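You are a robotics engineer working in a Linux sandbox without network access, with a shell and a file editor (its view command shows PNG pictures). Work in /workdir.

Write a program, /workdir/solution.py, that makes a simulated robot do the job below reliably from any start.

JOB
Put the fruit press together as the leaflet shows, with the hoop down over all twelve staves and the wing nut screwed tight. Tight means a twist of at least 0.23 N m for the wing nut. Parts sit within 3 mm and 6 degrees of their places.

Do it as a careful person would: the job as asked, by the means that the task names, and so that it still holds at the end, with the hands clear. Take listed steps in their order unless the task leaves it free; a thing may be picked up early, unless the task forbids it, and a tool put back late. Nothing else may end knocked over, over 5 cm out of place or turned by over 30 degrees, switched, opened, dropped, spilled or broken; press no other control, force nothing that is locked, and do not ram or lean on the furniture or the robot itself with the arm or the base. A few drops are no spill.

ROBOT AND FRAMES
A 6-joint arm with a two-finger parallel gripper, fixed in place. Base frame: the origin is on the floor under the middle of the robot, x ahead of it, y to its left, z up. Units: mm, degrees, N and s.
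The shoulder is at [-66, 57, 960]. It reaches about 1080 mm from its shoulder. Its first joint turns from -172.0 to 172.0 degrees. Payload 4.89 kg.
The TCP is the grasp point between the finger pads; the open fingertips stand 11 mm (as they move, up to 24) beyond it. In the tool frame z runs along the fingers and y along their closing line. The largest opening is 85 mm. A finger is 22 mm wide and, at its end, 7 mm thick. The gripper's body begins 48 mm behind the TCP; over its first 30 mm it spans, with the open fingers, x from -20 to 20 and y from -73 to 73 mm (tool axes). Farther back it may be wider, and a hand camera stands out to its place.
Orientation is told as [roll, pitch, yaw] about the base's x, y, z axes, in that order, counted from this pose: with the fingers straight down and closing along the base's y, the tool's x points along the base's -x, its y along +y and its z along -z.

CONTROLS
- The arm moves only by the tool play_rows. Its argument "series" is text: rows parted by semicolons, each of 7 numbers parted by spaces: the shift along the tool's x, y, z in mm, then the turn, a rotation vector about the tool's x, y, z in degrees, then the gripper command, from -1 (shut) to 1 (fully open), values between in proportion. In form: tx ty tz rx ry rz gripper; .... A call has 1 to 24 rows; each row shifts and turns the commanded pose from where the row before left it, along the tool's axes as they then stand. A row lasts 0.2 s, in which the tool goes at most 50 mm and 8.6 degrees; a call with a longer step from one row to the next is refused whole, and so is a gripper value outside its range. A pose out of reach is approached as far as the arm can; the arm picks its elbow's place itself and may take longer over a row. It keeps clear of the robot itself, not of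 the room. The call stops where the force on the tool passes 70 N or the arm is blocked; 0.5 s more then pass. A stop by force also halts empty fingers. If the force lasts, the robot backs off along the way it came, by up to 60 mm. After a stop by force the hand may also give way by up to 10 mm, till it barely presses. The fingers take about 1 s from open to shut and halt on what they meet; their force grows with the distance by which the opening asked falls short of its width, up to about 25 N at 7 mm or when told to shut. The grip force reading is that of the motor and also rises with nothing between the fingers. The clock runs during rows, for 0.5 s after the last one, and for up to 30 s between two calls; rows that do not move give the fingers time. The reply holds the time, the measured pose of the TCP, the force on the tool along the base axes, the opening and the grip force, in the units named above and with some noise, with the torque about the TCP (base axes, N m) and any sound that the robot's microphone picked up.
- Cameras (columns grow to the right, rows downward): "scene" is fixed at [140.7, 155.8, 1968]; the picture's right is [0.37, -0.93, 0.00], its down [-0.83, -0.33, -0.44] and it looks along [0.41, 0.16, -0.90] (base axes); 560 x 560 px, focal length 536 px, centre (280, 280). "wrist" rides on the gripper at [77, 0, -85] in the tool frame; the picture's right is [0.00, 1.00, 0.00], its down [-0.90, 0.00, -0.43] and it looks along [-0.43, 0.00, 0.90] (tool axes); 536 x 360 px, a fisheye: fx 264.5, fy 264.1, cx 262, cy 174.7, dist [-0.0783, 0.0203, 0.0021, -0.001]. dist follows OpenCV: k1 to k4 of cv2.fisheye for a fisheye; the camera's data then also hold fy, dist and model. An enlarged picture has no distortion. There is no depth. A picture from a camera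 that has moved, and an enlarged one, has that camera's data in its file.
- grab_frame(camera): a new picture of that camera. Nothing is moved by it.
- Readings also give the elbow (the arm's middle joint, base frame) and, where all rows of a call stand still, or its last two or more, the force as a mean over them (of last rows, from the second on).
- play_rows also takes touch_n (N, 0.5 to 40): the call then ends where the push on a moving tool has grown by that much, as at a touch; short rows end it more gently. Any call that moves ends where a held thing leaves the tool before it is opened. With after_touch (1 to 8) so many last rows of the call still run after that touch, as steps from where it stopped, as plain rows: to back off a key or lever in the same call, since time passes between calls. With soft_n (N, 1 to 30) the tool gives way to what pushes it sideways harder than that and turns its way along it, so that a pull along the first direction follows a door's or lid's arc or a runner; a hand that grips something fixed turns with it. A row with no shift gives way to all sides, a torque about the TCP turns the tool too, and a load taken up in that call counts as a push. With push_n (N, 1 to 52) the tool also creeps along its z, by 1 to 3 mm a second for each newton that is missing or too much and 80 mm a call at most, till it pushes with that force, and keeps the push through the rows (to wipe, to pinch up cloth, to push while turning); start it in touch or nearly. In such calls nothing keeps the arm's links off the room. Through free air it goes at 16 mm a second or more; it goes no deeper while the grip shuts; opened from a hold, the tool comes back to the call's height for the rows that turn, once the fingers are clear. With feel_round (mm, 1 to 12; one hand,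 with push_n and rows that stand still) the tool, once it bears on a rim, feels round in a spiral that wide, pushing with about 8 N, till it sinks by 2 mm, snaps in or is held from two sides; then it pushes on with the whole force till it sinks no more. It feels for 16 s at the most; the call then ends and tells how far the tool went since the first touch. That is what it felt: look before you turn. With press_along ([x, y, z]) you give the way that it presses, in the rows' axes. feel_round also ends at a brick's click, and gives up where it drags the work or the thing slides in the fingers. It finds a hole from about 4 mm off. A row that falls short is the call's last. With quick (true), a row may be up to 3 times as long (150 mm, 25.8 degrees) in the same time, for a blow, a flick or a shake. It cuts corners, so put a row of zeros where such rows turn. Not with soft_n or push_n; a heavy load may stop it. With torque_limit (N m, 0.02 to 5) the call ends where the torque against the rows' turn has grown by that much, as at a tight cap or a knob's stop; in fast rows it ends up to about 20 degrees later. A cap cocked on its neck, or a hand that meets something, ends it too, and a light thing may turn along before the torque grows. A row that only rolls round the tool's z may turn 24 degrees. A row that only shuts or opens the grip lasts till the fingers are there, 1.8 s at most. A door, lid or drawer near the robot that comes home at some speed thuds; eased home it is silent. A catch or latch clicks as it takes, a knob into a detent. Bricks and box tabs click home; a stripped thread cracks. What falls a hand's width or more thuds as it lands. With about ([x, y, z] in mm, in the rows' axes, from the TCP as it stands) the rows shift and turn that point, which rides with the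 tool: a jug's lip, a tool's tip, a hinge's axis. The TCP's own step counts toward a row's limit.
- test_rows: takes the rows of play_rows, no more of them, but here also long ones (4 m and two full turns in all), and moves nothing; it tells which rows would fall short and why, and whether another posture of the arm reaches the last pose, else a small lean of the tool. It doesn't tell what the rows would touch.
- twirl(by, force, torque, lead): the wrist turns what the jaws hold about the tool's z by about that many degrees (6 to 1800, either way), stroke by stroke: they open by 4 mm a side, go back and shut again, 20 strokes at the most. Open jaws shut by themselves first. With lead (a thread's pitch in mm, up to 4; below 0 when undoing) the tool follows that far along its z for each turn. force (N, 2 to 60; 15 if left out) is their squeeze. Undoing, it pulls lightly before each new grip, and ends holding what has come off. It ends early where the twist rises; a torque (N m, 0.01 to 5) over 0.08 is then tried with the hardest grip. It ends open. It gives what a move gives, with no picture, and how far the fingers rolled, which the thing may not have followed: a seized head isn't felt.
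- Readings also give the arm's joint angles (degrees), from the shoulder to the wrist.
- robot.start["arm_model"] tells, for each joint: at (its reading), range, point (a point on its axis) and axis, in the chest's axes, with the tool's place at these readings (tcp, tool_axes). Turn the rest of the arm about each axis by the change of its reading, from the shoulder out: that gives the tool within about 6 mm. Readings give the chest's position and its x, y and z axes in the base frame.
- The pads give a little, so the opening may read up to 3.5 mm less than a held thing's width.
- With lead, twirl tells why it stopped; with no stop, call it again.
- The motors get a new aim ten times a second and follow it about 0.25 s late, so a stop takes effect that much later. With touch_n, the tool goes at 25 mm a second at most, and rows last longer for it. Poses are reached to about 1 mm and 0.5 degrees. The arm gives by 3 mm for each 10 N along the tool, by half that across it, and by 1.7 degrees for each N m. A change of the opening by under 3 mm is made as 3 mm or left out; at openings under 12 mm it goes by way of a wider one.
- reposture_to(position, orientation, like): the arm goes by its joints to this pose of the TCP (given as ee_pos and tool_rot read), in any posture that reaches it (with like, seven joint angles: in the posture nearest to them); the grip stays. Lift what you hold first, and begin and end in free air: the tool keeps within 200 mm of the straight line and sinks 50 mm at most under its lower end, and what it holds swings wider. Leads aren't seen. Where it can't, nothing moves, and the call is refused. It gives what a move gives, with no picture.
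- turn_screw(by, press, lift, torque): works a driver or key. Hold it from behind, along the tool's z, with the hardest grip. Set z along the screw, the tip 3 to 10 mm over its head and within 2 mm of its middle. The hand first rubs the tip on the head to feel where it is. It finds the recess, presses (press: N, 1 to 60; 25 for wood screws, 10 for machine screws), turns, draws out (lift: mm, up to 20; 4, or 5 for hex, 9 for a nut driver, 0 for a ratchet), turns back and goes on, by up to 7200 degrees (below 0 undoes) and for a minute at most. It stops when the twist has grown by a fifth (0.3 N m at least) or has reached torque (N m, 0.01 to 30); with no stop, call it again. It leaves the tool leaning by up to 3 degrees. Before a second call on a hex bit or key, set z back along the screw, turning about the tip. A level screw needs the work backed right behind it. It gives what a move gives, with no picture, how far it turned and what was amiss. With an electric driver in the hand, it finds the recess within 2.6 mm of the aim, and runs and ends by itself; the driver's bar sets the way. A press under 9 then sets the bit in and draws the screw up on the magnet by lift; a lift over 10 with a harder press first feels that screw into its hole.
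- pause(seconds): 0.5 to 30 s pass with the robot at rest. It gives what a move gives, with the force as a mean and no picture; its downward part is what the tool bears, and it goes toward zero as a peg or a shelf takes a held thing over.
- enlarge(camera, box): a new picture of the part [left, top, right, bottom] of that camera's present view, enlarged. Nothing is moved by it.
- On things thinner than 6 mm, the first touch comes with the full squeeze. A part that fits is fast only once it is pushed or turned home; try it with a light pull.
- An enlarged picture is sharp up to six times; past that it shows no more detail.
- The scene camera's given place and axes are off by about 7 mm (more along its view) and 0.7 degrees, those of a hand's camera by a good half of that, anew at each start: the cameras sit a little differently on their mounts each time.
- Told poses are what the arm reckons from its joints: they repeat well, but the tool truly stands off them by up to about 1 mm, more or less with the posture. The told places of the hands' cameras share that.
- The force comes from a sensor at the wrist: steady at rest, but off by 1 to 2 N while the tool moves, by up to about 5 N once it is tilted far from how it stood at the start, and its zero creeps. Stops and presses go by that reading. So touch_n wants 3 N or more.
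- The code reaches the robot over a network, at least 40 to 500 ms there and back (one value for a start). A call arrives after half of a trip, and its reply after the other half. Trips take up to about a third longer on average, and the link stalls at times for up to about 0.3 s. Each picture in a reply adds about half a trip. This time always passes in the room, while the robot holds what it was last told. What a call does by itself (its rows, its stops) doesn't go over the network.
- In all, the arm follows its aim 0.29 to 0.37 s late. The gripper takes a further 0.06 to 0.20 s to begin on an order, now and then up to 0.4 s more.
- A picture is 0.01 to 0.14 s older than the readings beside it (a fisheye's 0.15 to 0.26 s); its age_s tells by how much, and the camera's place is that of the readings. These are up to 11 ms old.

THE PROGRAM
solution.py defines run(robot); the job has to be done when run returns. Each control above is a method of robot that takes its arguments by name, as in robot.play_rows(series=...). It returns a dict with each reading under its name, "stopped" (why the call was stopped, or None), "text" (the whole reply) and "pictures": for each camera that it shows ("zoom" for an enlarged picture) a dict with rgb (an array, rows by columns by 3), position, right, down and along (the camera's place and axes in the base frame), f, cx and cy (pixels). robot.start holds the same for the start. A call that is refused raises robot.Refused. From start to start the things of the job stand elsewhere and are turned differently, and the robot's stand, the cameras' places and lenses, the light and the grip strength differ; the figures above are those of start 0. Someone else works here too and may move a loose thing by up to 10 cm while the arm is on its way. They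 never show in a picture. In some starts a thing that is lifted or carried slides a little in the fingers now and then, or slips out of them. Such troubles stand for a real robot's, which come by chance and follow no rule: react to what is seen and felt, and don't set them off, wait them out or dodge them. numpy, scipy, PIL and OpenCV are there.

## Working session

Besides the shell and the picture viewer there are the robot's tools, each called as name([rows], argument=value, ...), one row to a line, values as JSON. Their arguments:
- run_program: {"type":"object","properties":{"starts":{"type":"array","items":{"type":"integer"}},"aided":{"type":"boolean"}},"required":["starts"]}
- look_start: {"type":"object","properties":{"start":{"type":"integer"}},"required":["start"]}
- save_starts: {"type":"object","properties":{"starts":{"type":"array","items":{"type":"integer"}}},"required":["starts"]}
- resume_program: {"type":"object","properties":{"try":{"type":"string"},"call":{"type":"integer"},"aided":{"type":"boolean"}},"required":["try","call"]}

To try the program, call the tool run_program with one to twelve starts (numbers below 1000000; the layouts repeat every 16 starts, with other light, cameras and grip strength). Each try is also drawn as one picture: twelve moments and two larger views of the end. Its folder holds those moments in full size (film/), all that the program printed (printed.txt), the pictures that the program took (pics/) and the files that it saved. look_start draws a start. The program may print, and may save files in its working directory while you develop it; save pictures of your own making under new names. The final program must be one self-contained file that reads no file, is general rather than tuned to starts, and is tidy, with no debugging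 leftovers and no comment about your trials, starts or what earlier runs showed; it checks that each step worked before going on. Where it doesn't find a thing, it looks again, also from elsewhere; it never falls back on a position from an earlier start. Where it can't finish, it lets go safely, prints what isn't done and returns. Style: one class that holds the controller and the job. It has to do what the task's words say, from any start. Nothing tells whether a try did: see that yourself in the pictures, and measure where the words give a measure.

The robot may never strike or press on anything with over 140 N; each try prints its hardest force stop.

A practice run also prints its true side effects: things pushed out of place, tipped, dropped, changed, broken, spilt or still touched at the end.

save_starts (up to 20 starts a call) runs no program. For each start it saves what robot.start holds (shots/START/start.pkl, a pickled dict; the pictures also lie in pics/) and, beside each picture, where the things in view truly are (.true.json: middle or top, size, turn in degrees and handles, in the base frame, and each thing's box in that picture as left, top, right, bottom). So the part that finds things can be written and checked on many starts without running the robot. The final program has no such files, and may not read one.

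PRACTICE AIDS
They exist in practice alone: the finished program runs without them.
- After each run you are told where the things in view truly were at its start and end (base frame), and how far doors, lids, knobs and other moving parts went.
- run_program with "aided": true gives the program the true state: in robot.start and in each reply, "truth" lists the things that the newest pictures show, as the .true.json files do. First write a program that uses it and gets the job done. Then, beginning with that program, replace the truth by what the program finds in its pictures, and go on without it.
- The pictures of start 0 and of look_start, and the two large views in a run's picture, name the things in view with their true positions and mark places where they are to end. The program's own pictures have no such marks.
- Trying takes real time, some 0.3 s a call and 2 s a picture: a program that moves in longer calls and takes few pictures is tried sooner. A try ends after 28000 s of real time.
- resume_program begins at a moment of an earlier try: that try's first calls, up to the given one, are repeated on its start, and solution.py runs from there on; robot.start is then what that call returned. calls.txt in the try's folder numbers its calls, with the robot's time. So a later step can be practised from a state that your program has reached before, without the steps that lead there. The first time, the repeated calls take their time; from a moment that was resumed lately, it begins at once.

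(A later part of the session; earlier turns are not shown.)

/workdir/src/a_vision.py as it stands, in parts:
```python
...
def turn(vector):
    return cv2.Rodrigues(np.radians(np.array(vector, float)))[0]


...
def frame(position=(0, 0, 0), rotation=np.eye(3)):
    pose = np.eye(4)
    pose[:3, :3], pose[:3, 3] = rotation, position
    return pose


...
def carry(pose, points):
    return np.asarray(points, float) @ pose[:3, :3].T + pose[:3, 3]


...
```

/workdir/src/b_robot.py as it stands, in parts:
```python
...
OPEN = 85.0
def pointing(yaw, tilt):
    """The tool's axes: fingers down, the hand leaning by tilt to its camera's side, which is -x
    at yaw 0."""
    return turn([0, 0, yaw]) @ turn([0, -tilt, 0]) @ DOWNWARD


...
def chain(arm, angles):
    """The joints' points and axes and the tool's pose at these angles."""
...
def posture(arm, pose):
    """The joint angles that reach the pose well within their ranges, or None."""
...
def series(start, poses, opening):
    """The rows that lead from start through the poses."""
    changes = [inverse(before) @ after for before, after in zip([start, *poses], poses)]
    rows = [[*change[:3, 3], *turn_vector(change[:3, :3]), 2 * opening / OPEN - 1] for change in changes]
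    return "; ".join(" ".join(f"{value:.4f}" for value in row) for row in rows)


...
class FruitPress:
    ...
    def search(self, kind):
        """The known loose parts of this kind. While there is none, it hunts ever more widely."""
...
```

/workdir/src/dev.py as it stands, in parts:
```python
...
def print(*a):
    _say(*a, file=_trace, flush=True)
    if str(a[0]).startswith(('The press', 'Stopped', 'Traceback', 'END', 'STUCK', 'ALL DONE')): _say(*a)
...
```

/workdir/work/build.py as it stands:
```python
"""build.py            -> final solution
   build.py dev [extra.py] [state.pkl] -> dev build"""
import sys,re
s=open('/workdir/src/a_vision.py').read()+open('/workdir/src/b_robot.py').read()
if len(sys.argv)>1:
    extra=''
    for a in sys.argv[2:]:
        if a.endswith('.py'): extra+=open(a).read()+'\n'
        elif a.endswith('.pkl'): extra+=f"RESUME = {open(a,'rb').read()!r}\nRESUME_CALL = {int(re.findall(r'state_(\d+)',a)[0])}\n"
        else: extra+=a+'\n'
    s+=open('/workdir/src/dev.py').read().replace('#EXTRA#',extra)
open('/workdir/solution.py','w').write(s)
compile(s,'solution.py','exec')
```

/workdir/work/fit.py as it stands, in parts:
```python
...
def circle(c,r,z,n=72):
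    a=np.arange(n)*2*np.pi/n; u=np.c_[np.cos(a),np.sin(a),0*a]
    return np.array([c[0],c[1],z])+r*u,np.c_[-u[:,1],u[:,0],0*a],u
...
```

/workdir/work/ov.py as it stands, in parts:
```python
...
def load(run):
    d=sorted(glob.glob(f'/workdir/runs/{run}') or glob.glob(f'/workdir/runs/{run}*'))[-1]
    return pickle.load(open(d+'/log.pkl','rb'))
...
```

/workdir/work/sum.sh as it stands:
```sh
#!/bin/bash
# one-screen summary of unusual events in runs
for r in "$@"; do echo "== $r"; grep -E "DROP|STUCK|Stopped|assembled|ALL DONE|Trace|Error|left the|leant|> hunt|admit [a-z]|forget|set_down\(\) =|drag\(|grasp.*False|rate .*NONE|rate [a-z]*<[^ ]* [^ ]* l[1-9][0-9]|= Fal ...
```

run_program(starts=[400,404,405,407,409,410,411,412], aided=true)

```text
start 400: the program ran to its end; ended at 2854 s after 1035 calls; force stops 0; side effects: none; picture: runs/030_start400/film.png
truly, at the start (base frame, mm): fruit press pan middle [609.0, 256.0, 1008.0], turned -96.0 degrees; beech stave middle [515.0, 612.0, 962.0], turned -90.0 degrees; beech stave middle [515.0, 555.0, 962.0], turned -90.0 degrees; beech stave middle [515.0, 498.0, 962.0], turned -90.0 degrees; beech stave middle [575.0, 612.0, 962.0], turned -90.0 degrees; beech stave middle [575.0, 555.0, 962.0], turned -90.0 degrees; beech stave middle [575.0, 498.0, 962.0], turned -90.0 degrees; beech stave middle [635.0, 612.0, 962.0], turned -90.0 degrees; beech stave middle [635.0, 555.0, 962.0], turned -90.0 degrees; beech stave middle [635.0, 498.0, 962.0], turned -90.0 degrees; beech stave middle [695.0, 612.0, 962.0], turned -90.0 degrees; beech stave middle [695.0, 555.0, 962.0], turned -90.0 degrees; beech stave middle [695.0, 498.0, 962.0], turned -90.0 degrees; strainer disc middle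 [478.0, 55.0, 919.0], turned -85.0 degrees; pressing ram middle [517.0, -93.0, 955.0], turned -90.0 degrees; basket hoop middle [673.0, -71.0, 924.0], turned -90.0 degrees
truly, at the end (base frame, mm): fruit press pan middle [609.0, 256.0, 1008.0], turned -96.0 degrees; beech stave middle [656.0, 305.0, 995.0], turned 145.0 degrees; beech stave middle [670.0, 218.0, 994.0], turned -126.0 degrees; beech stave middle [614.0, 193.0, 994.0], turned 174.0 degrees; beech stave middle [594.0, 311.0, 994.0], turned -155.0 degrees; beech stave middle [682.0, 248.0, 994.0], turned -96.0 degrees; beech stave middle [646.0, 198.0, 994.0], turned -155.0 degrees; beech stave middle [559.0, 260.0, 994.0], turned -95.0 degrees; beech stave middle [626.0, 316.0, 995.0], turned 175.0 degrees; beech stave middle [676.0, 280.0, 994.0], turned 114.0 degrees; beech stave middle [584.0, 204.0, 994.0], turned 145.0 degrees; beech stave middle [564.0, 229.0, 994.0], turned 114.0 degrees; beech stave middle [569.0, 290.0, 994.0], turned -126.0 degrees; pressing ram middle [619.0, 255.0, 990.0], turned -49.0 degrees; basket hoop middle [620.0, 255.0, 1048.0], turned -66.0 degrees; round pressing block middle [620.0, 254.0, 1080.0], turned -80.0 degrees
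STUCK no nut was found
END real 5165.863380908966 sim 2854.3 calls 1035 pics 280 min j1 -46.8

start 404: the program ran to its end; ended at 3154 s after 1588 calls; force stops 0; side effects: none; picture: runs/030_start404/film.png
truly, at the start (base frame, mm): fruit press pan middle [494.0, 303.0, 1008.0], turned -87.0 degrees; beech stave middle [415.0, 662.0, 962.0], turned -90.0 degrees; beech stave middle [415.0, 605.0, 962.0], turned -90.0 degrees; beech stave middle [415.0, 548.0, 962.0], turned -90.0 degrees; beech stave middle [475.0, 662.0, 962.0], turned -90.0 degrees; beech stave middle [475.0, 605.0, 962.0], turned -90.0 degrees; beech stave middle [475.0, 548.0, 962.0], turned -90.0 degrees; beech stave middle [535.0, 662.0, 962.0], turned -90.0 degrees; beech stave middle [535.0, 605.0, 962.0], turned -90.0 degrees; beech stave middle [535.0, 548.0, 962.0], turned -90.0 degrees; beech stave middle [595.0, 662.0, 962.0], turned -90.0 degrees; beech stave middle [595.0, 605.0, 962.0], turned -90.0 degrees; beech stave middle [595.0, 548.0, 962.0], turned -90.0 degrees; strainer disc middle [400.0, 111.0, 919.0], turned -161.0 degrees; pressing ram middle [384.0, -47.0, 955.0], turned -141.0 degrees; basket hoop middle [573.0, -21.0, 924.0], turned -90.0 degrees
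truly, at the end (base frame, mm): fruit press pan middle [445.0, 332.0, 1008.0], turned -88.0 degrees; beech stave middle [485.0, 387.0, 994.0], turned 151.0 degrees; beech stave middle [511.0, 303.0, 994.0], turned -118.0 degrees; beech stave middle [458.0, 270.0, 994.0], turned -178.0 degrees; beech stave middle [401.0, 361.0, 994.0], turned -117.0 degrees; beech stave middle [508.0, 366.0, 994.0], turned 122.0 degrees; beech stave middle [489.0, 280.0, 994.0], turned -148.0 degrees; beech stave middle [403.0, 299.0, 994.0], turned 122.0 degrees; beech stave middle [423.0, 385.0, 994.0], turned -148.0 degrees; beech stave middle [518.0, 334.0, 994.0], turned -88.0 degrees; beech stave middle [427.0, 278.0, 994.0], turned 152.0 degrees; beech stave middle [394.0, 329.0, 994.0], turned -88.0 degrees; beech stave middle [454.0, 394.0, 994.0], turned -178.0 degrees; pressing ram middle [455.0, 333.0, 990.0], turned -132.0 degrees; basket hoop middle [457.0, 333.0, 1048.0], turned -57.0 degrees; round pressing block middle [455.0, 332.0, 1062.0], turned 165.0 degrees
STUCK the block 3 could not be seated
END real 3851.3524203300476 sim 3153.9 calls 1588 pics 432 min j1 -53.9

start 405: the program ran to its end; ended at 1290 s after 898 calls; force stops 0; side effects: none; picture: runs/030_start405/film.png
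truly, at the start (base frame, mm): fruit press pan middle [395.0, 246.0, 1008.0], turned -92.0 degrees; beech stave middle [311.0, 609.0, 962.0], turned -90.0 degrees; beech stave middle [312.0, 552.0, 962.0], turned -90.0 degrees; beech stave middle [312.0, 495.0, 962.0], turned -89.0 degrees; beech stave middle [371.0, 609.0, 962.0], turned -90.0 degrees; beech stave middle [372.0, 552.0, 962.0], turned -89.0 degrees; beech stave middle [372.0, 495.0, 962.0], turned -89.0 degrees; beech stave middle [431.0, 610.0, 962.0], turned -89.0 degrees; beech stave middle [432.0, 553.0, 962.0], turned -89.0 degrees; beech stave middle [432.0, 496.0, 962.0], turned -89.0 degrees; beech stave middle [491.0, 610.0, 962.0], turned -89.0 degrees; beech stave middle [492.0, 553.0, 962.0], turned -89.0 degrees; beech stave middle [492.0, 496.0, 962.0], turned -89.0 degrees; strainer disc middle [319.0, 40.0, 919.0], turned -89.0 degrees; pressing ram middle [296.0, -147.0, 955.0], turned 116.0 degrees; basket hoop middle [476.0, -73.0, 924.0], turned -89.0 degrees
truly, at the end (base frame, mm): fruit press pan middle [327.0, 285.0, 1008.0], turned -90.0 degrees; beech stave middle [338.0, 346.0, 995.0], turned 180.0 degrees; beech stave middle [391.0, 253.0, 994.0], turned -120.0 degrees; beech stave middle [337.0, 222.0, 994.0], turned 179.0 degrees; beech stave middle [371.0, 609.0, 962.0], turned -90.0 degrees; beech stave middle [391.0, 315.0, 994.0], turned -60.0 degrees; beech stave middle [368.0, 230.0, 994.0], turned -150.0 degrees; beech stave middle [431.0, 610.0, 962.0], turned -89.0 degrees; beech stave middle [352.0, 424.0, 962.0], turned 0.0 degrees; beech stave middle [399.0, 284.0, 994.0], turned -91.0 degrees; beech stave middle [491.0, 610.0, 962.0], turned -89.0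 degrees; beech stave middle [492.0, 553.0, 962.0], turned -89.0 degrees; beech stave middle [369.0, 338.0, 994.0], turned 150.0 degrees; strainer disc middle [337.0, 285.0, 951.0], turned -60.0 degrees; pressing ram middle [337.0, 285.0, 990.0], turned -124.0 degrees; basket hoop middle [476.0, -73.0, 924.0], turned -89.0 degrees
STUCK the stave 8 could not be seated
END real 1530.1424493789673 sim 1290.3 calls 898 pics 121 min j1 -40.3

start 407: the program ran to its end; ended at 2687 s after 972 calls; force stops 0; side effects: none; picture: runs/030_start407/film.png
truly, at the start (base frame, mm): fruit press pan middle [417.0, 181.0, 1008.0], turned -86.0 degrees; beech stave middle [315.0, 562.0, 962.0], turned -90.0 degrees; beech stave middle [315.0, 505.0, 962.0], turned -90.0 degrees; beech stave middle [315.0, 448.0, 962.0], turned -90.0 degrees; beech stave middle [375.0, 562.0, 962.0], turned -90.0 degrees; beech stave middle [375.0, 505.0, 962.0], turned -90.0 degrees; beech stave middle [375.0, 448.0, 962.0], turned -90.0 degrees; beech stave middle [435.0, 562.0, 962.0], turned -90.0 degrees; beech stave middle [435.0, 505.0, 962.0], turned -90.0 degrees; beech stave middle [435.0, 448.0, 962.0], turned -90.0 degrees; beech stave middle [495.0, 562.0, 962.0], turned -90.0 degrees; beech stave middle [495.0, 505.0, 962.0], turned -90.0 degrees; beech stave middle [495.0, 448.0, 962.0], turned -90.0 degrees; strainer disc middle [315.0, -24.0, 919.0], turned -90.0 degrees; pressing ram middle [316.0, -166.0, 955.0], turned -20.0 degrees; basket hoop middle [473.0, -121.0, 924.0], turned -90.0 degrees
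truly, at the end (base frame, mm): fruit press pan middle [417.0, 181.0, 1008.0], turned -86.0 degrees; beech stave middle [456.0, 239.0, 995.0], turned 154.0 degrees; beech stave middle [483.0, 154.0, 994.0], turned -117.0 degrees; beech stave middle [432.0, 122.0, 995.0], turned -176.0 degrees; beech stave middle [372.0, 209.0, 994.0], turned -116.0 degrees; beech stave middle [481.0, 217.0, 995.0], turned 124.0 degrees; beech stave middle [461.0, 131.0, 995.0], turned -146.0 degrees; beech stave middle [378.0, 149.0, 995.0], turned 124.0 degrees; beech stave middle [393.0, 233.0, 994.0], turned -146.0 degrees; beech stave middle [490.0, 185.0, 994.0], turned -86.0 degrees; beech stave middle [402.0, 128.0, 995.0], turned 154.0 degrees; beech stave middle [368.0, 177.0, 995.0], turned -86.0 degrees; beech stave middle [425.0, 246.0, 995.0], turned -176.0 degrees; pressing ram middle [428.0, 181.0, 990.0], turned 90.0 degrees; basket hoop middle [431.0, 187.0, 1048.0], turned -146.0 degrees; round pressing block middle [427.0, 181.0, 1080.0], turned -72.0 degrees
STUCK no nut was found
END real 4493.206840515137 sim 2686.5 calls 972 pics 262 min j1 -41.4

start 409: the program ran to its end; ended at 1621 s after 779 calls; force stops 0; side effects: none; picture: runs/030_start409/film.png
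truly, at the start (base frame, mm): fruit press pan middle [546.0, 300.0, 1008.0], turned -90.0 degrees; beech stave middle [458.0, 663.0, 962.0], turned -90.0 degrees; beech stave middle [458.0, 606.0, 962.0], turned -90.0 degrees; beech stave middle [459.0, 549.0, 962.0], turned -90.0 degrees; beech stave middle [518.0, 663.0, 962.0], turned -90.0 degrees; beech stave middle [518.0, 606.0, 962.0], turned -90.0 degrees; beech stave middle [519.0, 549.0, 962.0], turned -90.0 degrees; beech stave middle [578.0, 664.0, 962.0], turned -90.0 degrees; beech stave middle [578.0, 607.0, 962.0], turned -90.0 degrees; beech stave middle [579.0, 550.0, 962.0], turned -90.0 degrees; beech stave middle [638.0, 664.0, 962.0], turned -90.0 degrees; beech stave middle [638.0, 607.0, 962.0], turned -90.0 degrees; beech stave middle [639.0, 550.0, 962.0], turned -90.0 degrees; strainer disc middle [464.0, 94.0, 919.0], turned -90.0 degrees; pressing ram middle [425.0, -63.0, 955.0], turned 78.0 degrees; basket hoop middle [621.0, -19.0, 924.0], turned -90.0 degrees
truly, at the end (base frame, mm): fruit press pan middle [546.0, 300.0, 1008.0], turned -90.0 degrees; beech stave middle [588.0, 354.0, 994.0], turned 150.0 degrees; beech stave middle [611.0, 270.0, 994.0], turned -120.0 degrees; beech stave middle [557.0, 238.0, 994.0], turned -179.0 degrees; beech stave middle [504.0, 330.0, 995.0], turned -120.0 degrees; beech stave middle [588.0, 247.0, 994.0], turned -150.0 degrees; beech stave middle [504.0, 269.0, 995.0], turned 120.0 degrees; beech stave middle [557.0, 362.0, 994.0], turned 180.0 degrees; beech stave middle [619.0, 301.0, 994.0], turned -90.0 degrees; beech stave middle [526.0, 247.0, 994.0], turned 150.0 degrees; beech stave middle [495.0, 300.0, 995.0], turned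 -90.0 degrees; beech stave middle [526.0, 353.0, 995.0], turned -150.0 degrees; strainer disc middle [558.0, 300.0, 951.0], turned -119.0 degrees; pressing ram middle [557.0, 300.0, 990.0], turned 87.0 degrees; basket hoop middle [559.0, 300.0, 1048.0], turned 128.0 degrees; round pressing block middle [557.0, 300.0, 1062.0], turned 15.0 degrees
ALL DONE
END real 2146.3321328163147 sim 1620.6 calls 779 pics 192 min j1 -48.0

start 410: the program ran to its end; ended at 1968 s after 993 calls; force stops 0; side effects: none; picture: runs/030_start410/film.png
truly, at the start (base frame, mm): fruit press pan middle [400.0, 232.0, 1008.0], turned 0.0 degrees; beech stave middle [365.0, 612.0, 962.0], turned -90.0 degrees; beech stave middle [365.0, 555.0, 962.0], turned -90.0 degrees; beech stave middle [365.0, 498.0, 962.0], turned -90.0 degrees; beech stave middle [425.0, 612.0, 962.0], turned -90.0 degrees; beech stave middle [425.0, 555.0, 962.0], turned -90.0 degrees; beech stave middle [425.0, 498.0, 962.0], turned -90.0 degrees; beech stave middle [485.0, 612.0, 962.0], turned -90.0 degrees; beech stave middle [485.0, 555.0, 962.0], turned -90.0 degrees; beech stave middle [485.0, 498.0, 962.0], turned -90.0 degrees; beech stave middle [545.0, 612.0, 962.0], turned -90.0 degrees; beech stave middle [545.0, 555.0, 962.0], turned -90.0 degrees; beech stave middle [545.0, 498.0, 962.0], turned -90.0 degrees; strainer disc middle [367.0, 43.0, 919.0], turned -90.0 degrees; pressing ram middle [367.0, -93.0, 955.0], turned -90.0 degrees; basket hoop middle [523.0, -71.0, 924.0], turned -90.0 degrees
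truly, at the end (base frame, mm): fruit press pan middle [400.0, 232.0, 1008.0], turned 0.0 degrees; beech stave middle [346.0, 274.0, 994.0], turned -120.0 degrees; beech stave middle [430.0, 297.0, 994.0], turned 150.0 degrees; beech stave middle [462.0, 244.0, 994.0], turned -90.0 degrees; beech stave middle [370.0, 190.0, 995.0], turned 150.0 degrees; beech stave middle [369.0, 297.0, 994.0], turned -150.0 degrees; beech stave middle [453.0, 274.0, 994.0], turned 120.0 degrees; beech stave middle [431.0, 190.0, 995.0], turned -150.0 degrees; beech stave middle [347.0, 212.0, 995.0], turned 121.0 degrees; beech stave middle [399.0, 307.0, 995.0], turned -180.0 degrees; beech stave middle [453.0, 212.0, 995.0], turned -120.0 degrees; beech stave middle [400.0, 182.0, 995.0], turned -180.0 degrees; beech stave middle [338.0, 243.0, 994.0], turned -90.0 degrees; pressing ram middle [400.0, 243.0, 990.0], turned -41.0 degrees; basket hoop middle [400.0, 247.0, 1048.0], turned -62.0 degrees; round pressing block middle [400.0, 242.0, 1062.0], turned -150.0 degrees
STUCK no washer was found
END real 2380.4455733299255 sim 1967.6 calls 993 pics 266 min j1 -65.4

start 411: the program ran to its end; ended at 4624 s after 2070 calls; force stops 0; side effects: none; picture: runs/030_start411/film.png
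truly, at the start (base frame, mm): fruit press pan middle [514.0, 338.0, 1008.0], turned -91.0 degrees; beech stave middle [415.0, 712.0, 962.0], turned -90.0 degrees; beech stave middle [415.0, 655.0, 962.0], turned -90.0 degrees; beech stave middle [415.0, 598.0, 962.0], turned -90.0 degrees; beech stave middle [475.0, 712.0, 962.0], turned -90.0 degrees; beech stave middle [475.0, 655.0, 962.0], turned -90.0 degrees; beech stave middle [475.0, 598.0, 962.0], turned -90.0 degrees; beech stave middle [535.0, 712.0, 962.0], turned -90.0 degrees; beech stave middle [535.0, 655.0, 962.0], turned -90.0 degrees; beech stave middle [535.0, 598.0, 962.0], turned -90.0 degrees; beech stave middle [595.0, 712.0, 962.0], turned -90.0 degrees; beech stave middle [595.0, 655.0, 962.0], turned -90.0 degrees; beech stave middle [595.0, 598.0, 962.0], turned -90.0 degrees; strainer disc middle [390.0, 135.0, 919.0], turned -168.0 degrees; pressing ram middle [419.0, -19.0, 955.0], turned -7.0 degrees; basket hoop middle [573.0, 29.0, 924.0], turned -90.0 degrees
truly, at the end (base frame, mm): fruit press pan middle [432.0, 345.0, 1008.0], turned -90.0 degrees; beech stave middle [474.0, 399.0, 994.0], turned 150.0 degrees; beech stave middle [496.0, 314.0, 994.0], turned -120.0 degrees; beech stave middle [442.0, 283.0, 994.0], turned 179.0 degrees; beech stave middle [389.0, 376.0, 994.0], turned -120.0 degrees; beech stave middle [496.0, 375.0, 994.0], turned 120.0 degrees; beech stave middle [473.0, 291.0, 994.0], turned -150.0 degrees; beech stave middle [388.0, 314.0, 994.0], turned -60.0 degrees; beech stave middle [412.0, 399.0, 994.0], turned -150.0 degrees; beech stave middle [504.0, 344.0, 995.0], turned -90.0 degrees; beech stave middle [411.0, 291.0, 994.0], turned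 150.0 degrees; beech stave middle [380.0, 345.0, 994.0], turned -90.0 degrees; beech stave middle [443.0, 406.0, 995.0], turned 180.0 degrees; pressing ram middle [443.0, 344.0, 990.0], turned 146.0 degrees; basket hoop middle [443.0, 345.0, 1048.0], turned -76.0 degrees; round pressing block middle [442.0, 344.0, 1080.0], turned -85.0 degrees
STUCK no washer was found
END real 4927.474406719208 sim 4624.0 calls 2070 pics 591 min j1 -64.3

start 412: the program ran to its end; ended at 2451 s after 1122 calls; force stops 0; side effects: none; picture: runs/030_start412/film.png
truly, at the start (base frame, mm): fruit press pan middle [520.0, 257.0, 1008.0], turned -93.0 degrees; beech stave middle [465.0, 612.0, 962.0], turned -90.0 degrees; beech stave middle [465.0, 555.0, 962.0], turned -90.0 degrees; beech stave middle [465.0, 498.0, 962.0], turned -90.0 degrees; beech stave middle [525.0, 612.0, 962.0], turned -90.0 degrees; beech stave middle [525.0, 555.0, 962.0], turned -90.0 degrees; beech stave middle [525.0, 498.0, 962.0], turned -90.0 degrees; beech stave middle [585.0, 612.0, 962.0], turned -90.0 degrees; beech stave middle [585.0, 555.0, 962.0], turned -90.0 degrees; beech stave middle [585.0, 498.0, 962.0], turned -90.0 degrees; beech stave middle [645.0, 612.0, 962.0], turned -90.0 degrees; beech stave middle [645.0, 555.0, 962.0], turned -90.0 degrees; beech stave middle [645.0, 498.0, 962.0], turned -90.0 degrees; strainer disc middle [422.0, 52.0, 919.0], turned -19.0 degrees; pressing ram middle [440.0, -128.0, 955.0], turned -13.0 degrees; basket hoop middle [623.0, -71.0, 924.0], turned -90.0 degrees
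truly, at the end (base frame, mm): fruit press pan middle [520.0, 257.0, 1008.0], turned -93.0 degrees; beech stave middle [564.0, 309.0, 994.0], turned 147.0 degrees; beech stave middle [582.0, 223.0, 994.0], turned -123.0 degrees; beech stave middle [527.0, 195.0, 994.0], turned 177.0 degrees; beech stave middle [478.0, 290.0, 994.0], turned -122.0 degrees; beech stave middle [585.0, 285.0, 994.0], turned 117.0 degrees; beech stave middle [559.0, 201.0, 994.0], turned -153.0 degrees; beech stave middle [468.0, 260.0, 994.0], turned -93.0 degrees; beech stave middle [533.0, 319.0, 994.0], turned 177.0 degrees; beech stave middle [592.0, 253.0, 994.0], turned -93.0 degrees; beech stave middle [497.0, 205.0, 994.0], turned 147.0 degrees; beech stave middle [475.0, 228.0, 994.0], turned 117.0 degrees; beech stave middle [502.0, 312.0, 994.0], turned -153.0 degrees; pressing ram middle [529.0, 256.0, 990.0], turned 28.0 degrees; basket hoop middle [530.0, 258.0, 1048.0], turned -49.0 degrees; round pressing block middle [530.0, 257.0, 1062.0], turned -111.0 degrees
STUCK the block 3 could not be seated
END real 2934.4108533859253 sim 2450.7 calls 1122 pics 292 min j1 -49.2
```

```bash
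cd /workdir; N=30 work/sum.sh 030_start405; sed -n '/> fit_in(stave 8/,$p' runs/030_start405/trace.txt | cut -c1-220 | head -40
```

```text
== 030_start405
#78 DROP strainer disc 13 39 <319.1,132.0,1200.5 y-63.2 l16.3> thud
#89 locate(strainer disc) = None
#89 t166 real338 > hunt([ 319.1  132.  1200.5])
admit strainer<298.3,130.8,904.8 y-0.0 l7.0>s0.60 | of ['strainer', 'stray', 0.42] [0.6, 0.15, 0.14, 0.13, 0.1]
#438 place(stave 8) = False
#445 set_down() = None
#489 place(stave 8) = False
#496 set_down() = None
#540 place(stave 8) = False
#546 set_down() = None
#590 place(stave 8) = False
#597 set_down() = None
#641 place(stave 8) = False
#647 set_down() = None
#691 place(stave 8) = False
#697 set_down() = None
#741 place(stave 8) = False
#747 set_down() = None
#791 place(stave 8) = False
#797 set_down() = None
#841 place(stave 8) = False
#847 set_down() = None
#891 place(stave 8) = False
#897 set_down() = None
STUCK the stave 8 could not be seated
END real 1530.1424493789673 sim 1290.3 calls 898 pics 121 min j1 -40.3
#395 t836 real1029 > fit_in(stave 8)
    #398 review(stave<432.2,551.3,909.0 y90.5 l0.0>s1.00) = view101
    #398 rate stave<432.2,551.3,909.0 y90.5 l0.0>s1.00 n2 cost 20 w10 o28 <432.2,545.9,1015.9 y90.5 l25.0> room 13.2 0.0s
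    remeasure stave <432.2,551.3,909.0 y90.5 l0.0> -> <432.1,551.2,909.1 y90.5 l0.0> = True near 0.63 view102
    #405 grasp(stave<432.1,551.2,909.1 y90.5 l0.0>s1.00,ns) = True w10.1
  #405 pick(stave 8) = None
      SHORT would fall short: row 4, 5, 6 (row 4: the arm would meet the robot's body; short by 37.0 mm and 9.0 degrees; n
      SHORT would fall short: row 4, 5, 6 (row 4: the arm would meet the robot's body; short by 37.0 mm and 5.0 degrees; n
      SHORT would fall short: row 4, 5, 6 (row 4: the arm would meet the robot's body; short by 37.0 mm and 3.0 degrees; n
      #408 travel = None
    #408 bring(stave 8) = None
      SHORT would fall short: row 4, 5, 6 (row 4: the arm would meet the robot's body; short by 37.0 mm and 9.0 degrees; n
      SHORT would fall short: row 4, 5, 6 (row 4: the arm would meet the robot's body; short by 37.0 mm and 5.0 degrees; n
      SHORT would fall short: row 4, 5, 6 (row 4: the arm would meet the robot's body; short by 37.0 mm and 3.0 degrees; n
      #411 travel = None
    #411 bring(stave 8) = None
      SHORT would fall short: row 4, 5, 6 (row 4: the arm would meet the robot's body; short by 37.0 mm and 9.0 degrees; n
      SHORT would fall short: row 4, 5, 6 (row 4: the arm would meet the robot's body; short by 37.0 mm and 5.0 degrees; n
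      SHORT would fall short: row 4, 5, 6 (row 4: the arm would meet the robot's body; short by 37.0 mm and 3.0 degrees; n
      #414 travel = None
    #414 bring(stave 8) = None
      SHORT would fall short: row 4, 5, 6 (row 4: the arm would meet the robot's body; short by 37.0 mm and 9.0 degrees; n
      SHORT would fall short: row 4, 5, 6 (row 4: the arm would meet the robot's body; short by 37.0 mm and 5.0 degrees; n
      SHORT would fall short: row 4, 5, 6 (row 4: the arm would meet the robot's body; short by 37.0 mm and 3.0 degrees; n
      #417 travel = None
    #417 bring(stave 8) = None
      SHORT would fall short: row 4, 5, 6 (row 4: the arm would meet the robot's body; short by 37.0 mm and 9.0 degrees; n
      SHORT would fall short: row 4, 5, 6 (row 4: the arm would meet the robot's body; short by 37.0 mm and 5.0 degrees; n
      SHORT would fall short: row 4, 5, 6 (row 4: the arm would meet the robot's body; short by 37.0 mm and 3.0 degrees; n
      #420 travel = None
    #420 bring(stave 8) = None
      SHORT would fall short: row 4, 5, 6 (row 4: the arm would meet the robot's body; short by 37.0 mm and 9.0 degrees; n
      SHORT would fall short: row 4, 5, 6 (row 4: the arm would meet the robot's body; short by 37.0 mm and 5.0 degrees; n
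      SHORT would fall short: row 4, 5, 6 (row 4: the arm would meet the robot's body; short by 37.0 mm and 3.0 degrees; n
      #423 travel = None
    #423 bring(stave 8) = None
      SHORT would fall short: row 4, 5, 6 (row 4: the arm would meet the robot's body; short by 37.0 mm and 9.0 degrees; n
      SHORT would fall short: row 4, 5, 6 (row 4: the arm would meet the robot's body; short by 37.0 mm and 5.0 degrees; n
      SHORT would fall short: row 4, 5, 6 (row 4: the arm would meet the robot's body; short by 37.0 mm and 3.0 degrees; n
      #426 travel = None
```

```bash
cd /workdir; ls runs/030_start405 | head -20 | tr '\n' ' '; sed -n '404,409p' runs/030_start405/calls.txt | cut -c1-700; grep -h "SHORT" runs/02[2-9]*/printed.txt runs/0[23]*/trace.txt | sed -E 's/.*\(row [0-9]+: //; s/;.*//' | sort | uniq -c; for r in runs/027* runs/029* runs/030*; do echo -n "$r $(grep -c SHORT $r/trace.txt) $(grep -c 'travel =' $r/trace.txt); "; done; python - <<'EOF'
import pickle,numpy as np
np.set_printoptions(suppress=True,precision=2)
s=pickle.load(open('/workdir/shots/5/start.pkl','rb'))
for k,v in s['arm_model'].items(): print(k,np.array(v).tolist())
EOF
```

```text
calls.txt film film.png log.pkl pics printed.txt solution.py state_0063.pkl state_0075.pkl state_0111.pkl state_0126.pkl state_0136.pkl state_0149.pkl state_0159.pkl state_0177.pkl state_0187.pkl state_0211.pkl state_0221.pkl state_0233.pkl state_0243.pkl 404 853.0 s play_rows
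405 856.1 s play_rows
406 856.4 s test_rows
407 856.6 s test_rows
408 856.9 s test_rows
409 857.2 s test_rows
    397 the arm would meet the robot's body
runs/027_start127 0 0; runs/027_start129 0 0; runs/027_start130 0 0; runs/027_start132 0 0; runs/027_start138 0 0; runs/027_start141 0 0; runs/029_start401 0 0; runs/029_start402 0 0; runs/029_start403 3 1; runs/029_start406 0 0; runs/029_start408 0 7; runs/029_start413 9 3; runs/030_start400 0 1; runs/030_start404 0 0; runs/030_start405 345 114; runs/030_start407 3 1; runs/030_start409 0 1; runs/030_start410 5 1; runs/030_start411 1 4; runs/030_start412 0 1; at [19.64, 0.46, 0.0, 82.04, 82.49, 89.99, 19.64]
range [[-170.0, 170.0], [-95.0, 112.0], [0.0, 0.0], [2.0, 164.0], [-66.0, 273.0], [-170.0, 170.0], [-175.0, 175.0]]
point [[60.0, 0.0, 0.0], [13.6, 130.0, 0.0], [13.6, 130.0, 0.0], [60.9, 7.7, 425.0], [426.9, 138.4, 476.1], [384.2, 258.0, 476.1], [478.4, 291.6, 376.1]]
axis [[0.0, 0.0, 1.0], [-0.3362, 0.9418, 0.0], [0.0, 0.0, 0.0], [-0.3362, 0.9418, 0.0], [0.3362, -0.9418, 0.0], [-0.9418, -0.3362, 0.0002], [-0.0002, 0.0, -1.0]]
slides [False, False, False, False, False, False, False]
tcp [478.3, 291.6, 234.1]
tool_axes [[-1.0, -0.0001, 0.0002], [-0.0001, 1.0, 0.0], [-0.0002, 0.0, -1.0]]
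```

View /workdir/runs/030_start405/film.png

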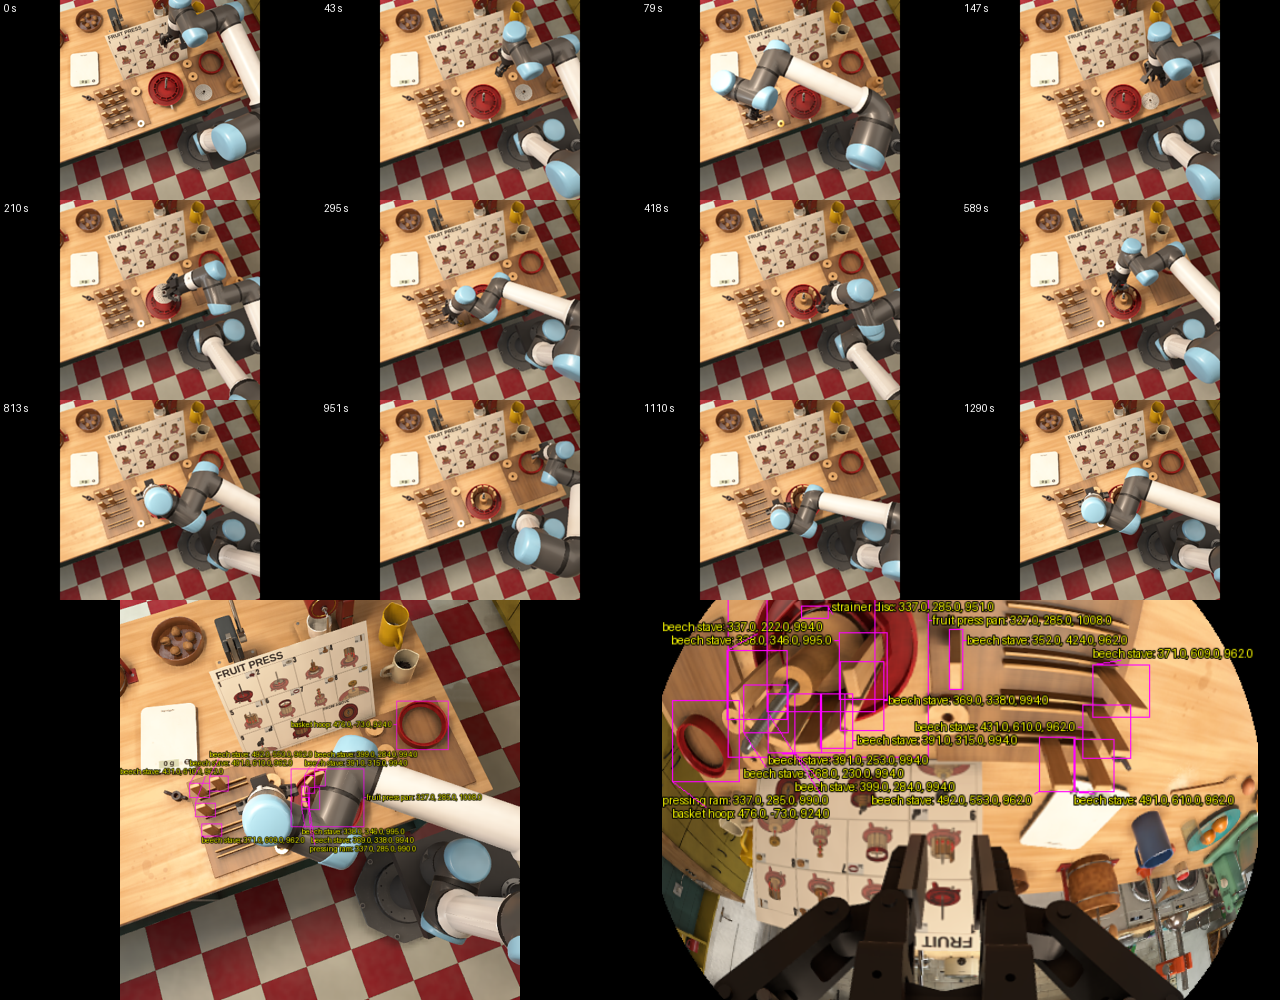

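```bash
cd /workdir; cat > work/main_c.py <<'EOF'
def MAIN(d):
    out = []
    R = d.robot.r
    for bearing, z, tilt, yaw in product((55,), (950, 1050, 1150, 1250, 1330), (0, 15, 25, 40, -25), range(-150, 151, 30)):
        base = carry(d.arm.chest, d.arm.points[0])
        poses = [frame(np.r_[base[:2], z] + turn([0, 0, bearing]) @ [r, 0, 0], pointing(bearing - 15 + yaw, tilt)) for r in [560, *range(520, 170, -16)]]
        first = frame(poses[0][:3, 3] * [1, 1, 0] + [0, 0, 1200], pointing(bearing - 15 + yaw / 2, 0))
        text = R.test_rows(series=series(d.aim, [first] + poses, OPEN))
        out.append((bearing, z, tilt, yaw, poses, text if isinstance(text, str) else text['text']))
    pickle.dump((out, d.arm), open('map.pkl', 'wb'))
EOF
python work/build.py dev work/main_c.py
```

```text
(no output)
```

run_program(starts=[405], aided=true)

```text
start 405: the program ran to its end; ended at 69 s after 275 calls; force stops 0; side effects: none; picture: runs/031_start405/film.png
truly, at the start (base frame, mm): fruit press pan middle [395.0, 246.0, 1008.0], turned -92.0 degrees; beech stave middle [311.0, 609.0, 962.0], turned -90.0 degrees; beech stave middle [312.0, 552.0, 962.0], turned -90.0 degrees; beech stave middle [312.0, 495.0, 962.0], turned -89.0 degrees; beech stave middle [371.0, 609.0, 962.0], turned -90.0 degrees; beech stave middle [372.0, 552.0, 962.0], turned -89.0 degrees; beech stave middle [372.0, 495.0, 962.0], turned -89.0 degrees; beech stave middle [431.0, 610.0, 962.0], turned -89.0 degrees; beech stave middle [432.0, 553.0, 962.0], turned -89.0 degrees; beech stave middle [432.0, 496.0, 962.0], turned -89.0 degrees; beech stave middle [491.0, 610.0, 962.0], turned -89.0 degrees; beech stave middle [492.0, 553.0, 962.0],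 turned -89.0 degrees; beech stave middle [492.0, 496.0, 962.0], turned -89.0 degrees; strainer disc middle [319.0, 40.0, 919.0], turned -89.0 degrees; pressing ram middle [296.0, -147.0, 955.0], turned 116.0 degrees; basket hoop middle [476.0, -73.0, 924.0], turned -89.0 degrees
truly, at the end (base frame, mm): fruit press pan middle [395.0, 246.0, 1008.0], turned -92.0 degrees; beech stave middle [311.0, 609.0, 962.0], turned -90.0 degrees; beech stave middle [312.0, 552.0, 962.0], turned -90.0 degrees; beech stave middle [312.0, 495.0, 962.0], turned -89.0 degrees; beech stave middle [371.0, 609.0, 962.0], turned -90.0 degrees; beech stave middle [372.0, 552.0, 962.0], turned -89.0 degrees; beech stave middle [372.0, 495.0, 962.0], turned -89.0 degrees; beech stave middle [431.0, 610.0, 962.0], turned -89.0 degrees; beech stave middle [432.0, 553.0, 962.0], turned -89.0 degrees; beech stave middle [432.0, 496.0, 962.0], turned -89.0 degrees; beech stave middle [491.0, 610.0, 962.0], turned -89.0 degrees; beech stave middle [492.0, 553.0, 962.0], turned -89.0 degrees; beech stave middle [492.0, 496.0, 962.0], turned -89.0 degrees; strainer disc middle [319.0, 40.0, 919.0], turned -89.0 degrees; pressing ram middle [296.0, -147.0, 955.0], turned 116.0 degrees; basket hoop middle [476.0, -73.0, 924.0], turned -89.0 degrees
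END real 70.58676624298096 sim 0 calls 0 pics 0 min j1 None
```

```bash
cd /workdir/work; cat > t25.py <<'EOF'
from ov import *
import re
out,arm=pickle.load(open('../runs/031_start405/map.pkl','rb'))
print([o[-1] for o in out if 'body' in o[-1]][20][:600])
rs=[560,*range(520,170,-16)]
tab={}
for b,z,tilt,yaw,poses,text in out:
    m=re.search(r'would fall short: row (\d+).*?\(row \d+: ([^;]*);',text)
    k=int(m.group(1))-2 if m else len(poses)
    mine=next((i for i,p in enumerate(poses) if posture(arm,p) is None),len(poses))
    why={'the arm would meet the robot\'s body':'B'}.get(m.group(2),m.group(2)[:1]+'?') if m else ''
    tab.setdefault((z,tilt),[]).append(f"{rs[min(k,len(rs)-1)]}{why}/{rs[min(mine,len(rs)-1)]}")
print('yaw'.ljust(12),*[str(y).ljust(9) for y in range(-150,151,30)])
for k,v in tab.items(): print(str(k).ljust(12),*[x.ljust(9) for x in v])
EOF
python t25.py
```

```text
would fall short: row 13, 14, 15, 16, 17, 18, 19, 20, 21, 22, 23, 24 (row 13: the arm would meet the robot's body; short by 12.0 mm and 0.0 degrees; no clear posture reaches the last pose from here; it does with the tool turned by [-11.0, 9.0, -4.0] degrees about the base axes)
yaw          -150      -120      -90       -60       -30       0         30        60        90        120       150      
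(950, 0)     184B/184  200B/184  200B/184  184/184   184/184   184/184   184B/184  200B/184  200B/184  184/184   184j?/296
(950, 15)    248B/184  280B/184  312B/184  344B/200  344B/248  232B/264  232B/184  232B/184  216B/184  184B/184  200j?/344
(950, 25)    216B/184  264B/184  296B/184  328B/232  360B/312  264B/344  248B/328  264B/200  232B/184  200B/200  200j?/408
(950, 40)    184/560   200B/184  248B/184  312B/264  344B/376  360B/424  344B/424  280B/232  248B/184  200B/248  216j?/520
(950, -25)   248B/328  264B/200  232B/184  200B/184  184/184   184/184   216B/184  264B/184  296B/184  328B/232  360B/312 
(1050, 0)    184/184   184/184   184/184   184/184   184/184   184/184   184/184   184/184   184/184   184/184   184j?/296
(1050, 15)   296B/184  312B/184  344B/184  376B/184  392B/184  392B/184  184B/184  184B/184  184/184   184/184   200j?/344
(1050, 25)   248B/184  296B/184  328B/184  376B/184  424B/184  424B/216  216t?/232 216B/200  184B/184  184/200   200j?/408
(1050, 40)   184B/560  248B/184  296B/184  360B/184  424B/184  440B/264  264t?/280 232B/232  216B/184  184/248   216j?/520
(1050, -25)  216t?/232 216B/200  184B/184  184/184   184/184   184/184   248B/184  296B/184  328B/184  376B/184  424B/232 
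(1150, 0)    184/184   184/184   184/184   184/184   184/184   184/184   184/184   184/184   184/184   184/184   184j?/296
(1150, 15)   296B/184  328B/184  360B/184  392B/184  408B/184  408B/184  184t?/184 184/184   184/184   184/184   200j?/344
(1150, 25)   248B/184  296B/184  344B/184  392B/184  440B/184  456B/216  216t?/232 184/200   184/184   184/200   200j?/408
(1150, 40)   200B/560  248B/184  312B/184  392B/184  456B/184  488B/264  264t?/280 184j?/232 184/184   184/248   216j?/520
(1150, -25)  216t?/232 184/200   184/184   184/184   184/184   184/184   248B/184  296B/184  344B/184  392B/184  440B/232 
(1250, 0)    184/184   184/184   184/184   184/184   184/184   184/184   184/184   184/184   184/184   184/184   184j?/296
(1250, 15)   184/184   296B/184  344B/184  376B/184  392B/184  392B/184  184t?/184 184/184   184/184   184/184   200j?/344
(1250, 25)   216B/184  280B/184  328B/184  392B/184  440B/184  440B/216  216t?/232 184/200   184/184   184/200   200j?/408
(1250, 40)   184/560   232B/184  312B/184  392B/184  472B/184  488B/264  264t?/280 184j?/232 184/184   184/248   216j?/520
(1250, -25)  216t?/232 184/200   184/184   184/184   184/184   184/184   216B/184  280B/184  328B/184  392B/184  440B/232 
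(1330, 0)    184/184   184/184   184/184   184/184   184/184   184/184   184/184   184/184   184/184   184/184   184j?/296
(1330, 15)   184/184   248B/184  296B/184  344B/184  360B/184  200B/184  184t?/184 184/184   184/184   184/184   200j?/344
(1330, 25)   560j?/560 232B/560  296B/184  360B/184  408B/184  408B/216  216t?/232 184/200   184/184   184/200   560j?/560
(1330, 40)   560j?/560 560j?/560 280B/184  376B/184  456B/184  488B/264  264t?/280 184j?/232 184/184   184/248   560j?/560
(1330, -25)  216t?/232 184/200   184/184   184/184   560j?/560 560j?/560 560j?/560 232B/560  296B/184  360B/184  408B/232 
```

```bash
cd /workdir/work; cat > t26.py <<'EOF'
from ov import *
import re
import matplotlib; 
EOF
cat > t26.py <<'EOF'
from ov import *
import re
out,arm=pickle.load(open('../runs/031_start405/map.pkl','rb'))
arm.limits[0,0]=-156
OK=[];BAD=[]
for b,z,tilt,yaw,poses,text in out:
    m=re.search(r'would fall short: row (\d+).*?\(row \d+: ([^;]*);',text)
    k=int(m.group(1))-2 if m else len(poses)
    for p in poses[:k]:
        a=posture(arm,p)
        if a is not None: OK.append(np.r_[a,p[2,3],tilt,yaw])
    if m and 'body' in m.group(2):
        a=posture(arm,poses[k])
        if a is not None: BAD.append(np.r_[a,poses[k][2,3],tilt,yaw])
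OK,BAD=np.array(OK),np.array(BAD); pickle.dump((OK,BAD),open('selfcol.pkl','wb'))
im=np.full((700,1400,3),255,np.uint8)
for off,(i,j,sx,ox,sy,oy) in ((0,(3,4,4,-70,5,25)),(700,(2,3,6,70,4,-70))):
    for A,c,r in ((OK,(0,160,0),1),(BAD,(0,0,255),3)):
        for a in A: cv2.circle(im,(off+int((a[i]-ox)*sx),int(700-(a[j]-oy)*sy)),r,c,-1)
    for v in range(-60,171,20):
        cv2.putText(im,str(v),(off+int((v-ox)*sx),695),0,.4,(0,0,0)) if 0<=(v-ox)*sx<690 else 0
        cv2.putText(im,str(v),(off+2,int(700-(v-oy)*sy)),0,.4,(0,0,0))
cv2.imwrite('v.png',im)
EOF
python t26.py
```

```text
(no output)
```

View /workdir/work/v.png

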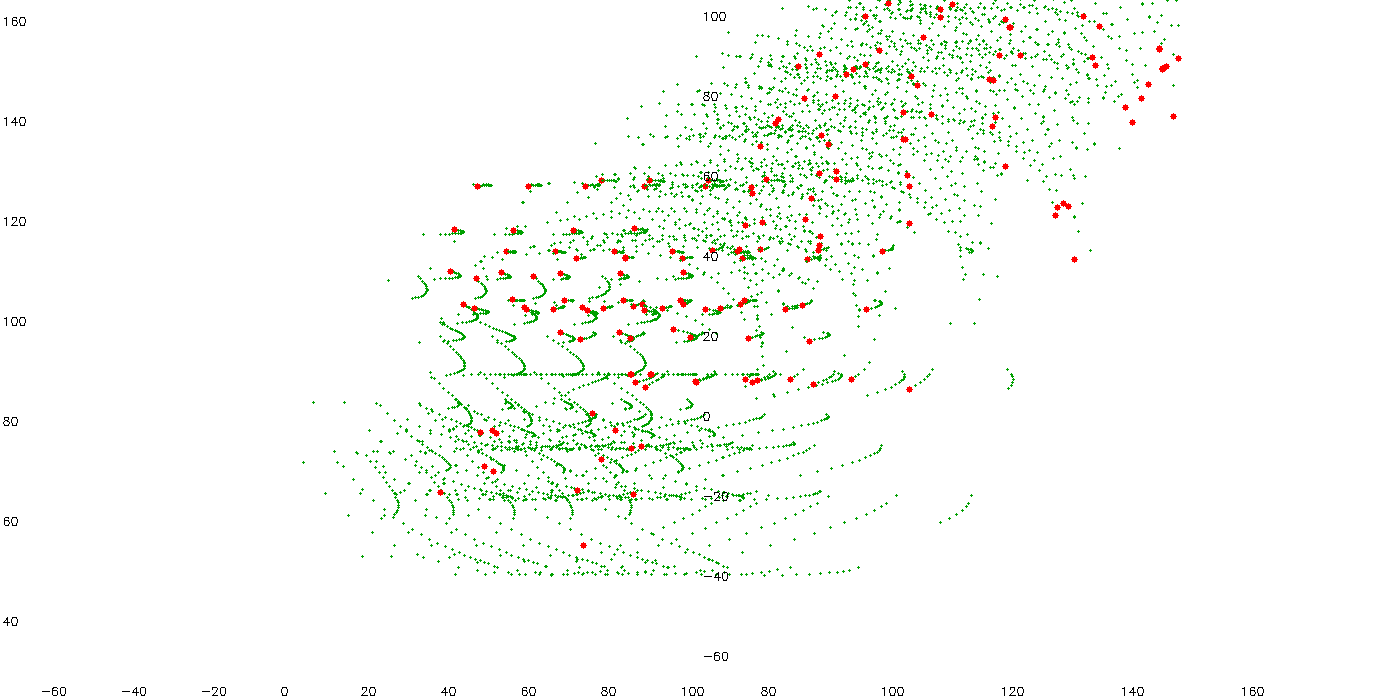

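```bash
cd /workdir/work; cat > t27.py <<'EOF'
from ov import *
out,arm=pickle.load(open('../runs/031_start405/map.pkl','rb'))
OK,BAD=pickle.load(open('selfcol.pkl','rb'))
def feats(a):
    P,A,T=chain(arm,a[:6]); o=P[0]; side=A[1]; fwd=np.cross(side,[0,0,1])
    loc=lambda p: np.array([(p-o)@fwd,(p-o)@side,p[2]-o[2]])
    return np.r_[loc(P[3]),loc(P[5]),loc(P[5]+100*-A[5]),loc(T[:3,3]),loc(P[2])]
for a in BAD[np.argsort(BAD[:,4])][::3]: print(a[:6].round().astype(int),a[6:].astype(int),feats(a).round().astype(int))
EOF
python t27.py
```

```text
[ -19  -51  149   76   56 -126] [950  40  60] [  59    7  213  120  190   99  152  134  175   76  270  -10 -329    7  269]
[ -42  -59  132   40   66 -149] [1050   40   60] [  12    7  330   45  174  199   95  134  275  -27  230   90 -364    7  219]
[-28 -62 131  53  71  49] [1050  -25 -120] [  -8    7  337   62  167  219   88  134  309   25  214   90 -375    7  200]
[ -7 -44 144  80  73  41] [950 -25 -90] [  90    7  241  154  163  119  184  134  209  110  204  -10 -297    7  304]
[ -29  -67  131   54   78 -130] [1050   15   60] [ -40    7  340   43  154  227   59  134  324   20  183   90 -391    7  167]
[ -23  -54  130   53   79 -155] [1050   25   90] [  36    7  348   91  153  219  129  134  309   38  180   90 -343    7  251]
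[ 36 -23 140 157  87  -3] [1050   40    0] [ 183    7  211  324  139  199  260  134  275  415  146   90 -165    7  392]
[ 34 -24 127 118  88  -6] [1050   15    0] [ 207    7  298  329  137  227  304  134  324  366  141   90 -175    7  387]
[ 35 -23 112 104  89  -5] [1150   15    0] [ 224    7  398  347  136  327  321  134  424  383  139  190 -168    7  391]
[ 39 -20 123 143  89  -1] [1150   40    0] [ 236    7  311  377  136  299  313  134  375  468  138  190 -146    7  399]
[  13  -54  147   93   90 -117] [950   0  90] [  49    7  232  149  134  132  149  134  232  149  134  -10 -343    7  251]
[  8 -59 147  88  90 -62] [950   0  30] [  26    7  232  126  134  132  126  134  232  126  134  -10 -366    7  217]
[ 38 -21  83  75  97  27] [1330   15  -30] [ 192    7  581  312  122  507  289  134  604  344  105  370 -154    7  396]
[ 40 -20 110 103  98  30] [1150   15  -30] [ 244    7  401  363  121  327  341  134  424  395  102  190 -148    7  398]
[ 32 -26 137  98  99 143] [ 950   15 -150] [ 180    7  245  257  118  127  278  134  224  228   96  -10 -187    7  382]
[ 39 -21  90  62 103 120] [1250   15 -120] [ 216    7  537  303  111  427  315  134  524  285   79  290 -150    7  398]
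[ 39 -22 136 106 103 119] [ 950   15 -120] [ 199    7  237  286  111  127  298  134  224  268   79  -10 -161    7  394]
[ 43 -19 123 110 103  62] [1050   15  -60] [ 240    7  312  351  111  227  339  134  324  368   78   90 -142    7  401]
[ 44 -19 107  96 103  63] [1150   15  -60] [ 257    7  412  368  111  327  356  134  424  384   78  190 -135    7  403]
[ 37 -22 105  61 103 149] [1150   25 -150] [ 228    7  446  285  111  319  321  134  409  235   78  190 -161    7  393]
[  44  -19   86   88  104 -148] [1330  -25  150] [ 223    7  553  352  110  498  317  134  589  401   76  369 -139    7  402]
[ 45 -18 113 115 104  33] [1150   25  -30] [ 256    7  374  385  110  319  350  134  409  434   75  190 -134    7  403]
[ 35 -24 135  91 104 -33] [950 -25  30] [ 192    7  245  251  110  119  286  134  210  202   75  -10 -173    7  388]
[ 35 -23  90  46 104 -33] [1250  -25   30] [ 193    7  545  252  110  419  286  134  509  203   75  290 -168    7  390]
[ 44 -19 105  86 105  94] [1150   15  -90] [ 256    7  425  355  108  327  356  134  424  353   71  190 -135    7  403]
[ 41 -20  79  58 105  91] [1330   15  -90] [ 188    7  604  288  108  507  288  134  604  287   71  370 -146    7  399]
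[ 45 -18 118  85 110 -52] [1050  -25   60] [ 254    7  335  326   99  219  351  134  309  292   50   90 -132    7  404]
[ 45 -19 104  70 110 128] [1150   25 -120] [ 254    7  436  326   99  319  351  134  409  291   50  190 -137    7  402]
[ 44 -18 134 101 110 -53] [950 -25  60] [ 220    7  235  293   99  119  316  134  209  259   49  -10 -134    7  403]
[ 43 -20  77  43 111 126] [1330   25 -120] [ 186    7  614  260   99  499  283  134  589  227   48  370 -143    7  400]
[ 49 -18  83  74 113  67] [1330   25  -60] [ 222    7  573  336   95  499  321  134  589  358   39  370 -132    7  404]
[  49  -19  125  116  113 -113] [1050  -25  120] [ 239    7  293  353   94  219  338  134  309  374   38   90 -138    7  402]
[ 49 -17  94  86 113  67] [1250   25  -60] [ 255    7  493  369   94  419  354  134  509  390   38  290 -127    7  406]
[ 49 -18 106  84 115 100] [1150   25  -90] [ 259    7  417  352   92  319  359  134  409  342   33  190 -132    7  404]
[ 49 -19 122  98 115 -80] [1050  -25   90] [ 243    7  317  336   92  219  343  134  309  326   33   90 -140    7  401]
[ 49 -18  79  57 115 -80] [1330  -25   90] [ 210    7  596  303   92  499  310  134  589  294   33  370 -132    7  404]
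[ 49 -18  79  57 115  99] [1330   25  -90] [ 210    7  596  303   92  499  309  134  589  294   33  370 -132    7  404]
[ 51 -17 105 120 115  34] [1250   40  -30] [ 269    7  422  402   92  399  354  134  475  471   32  290 -123    7  407]
[ 51 -18  90  44 119 139] [1250   40 -120] [ 246    7  524  291   85  399  333  134  476  231   16  290 -128    7  405]
[ 58 -17  80  49 128 113] [1330   40  -90] [ 230    7  580  308   73  479  327  134  555  280  -14  370 -121    7  407]
[ 58 -18 109  76 128 113] [1150   40  -90] [ 262    7  400  339   73  299  359  134  375  312  -14  190 -130    7  405]
[ 58 -17  87  80 129  74] [1330   40  -60] [ 244    7  538  356   71  479  342  134  555  375  -18  370 -125    7  406]
```

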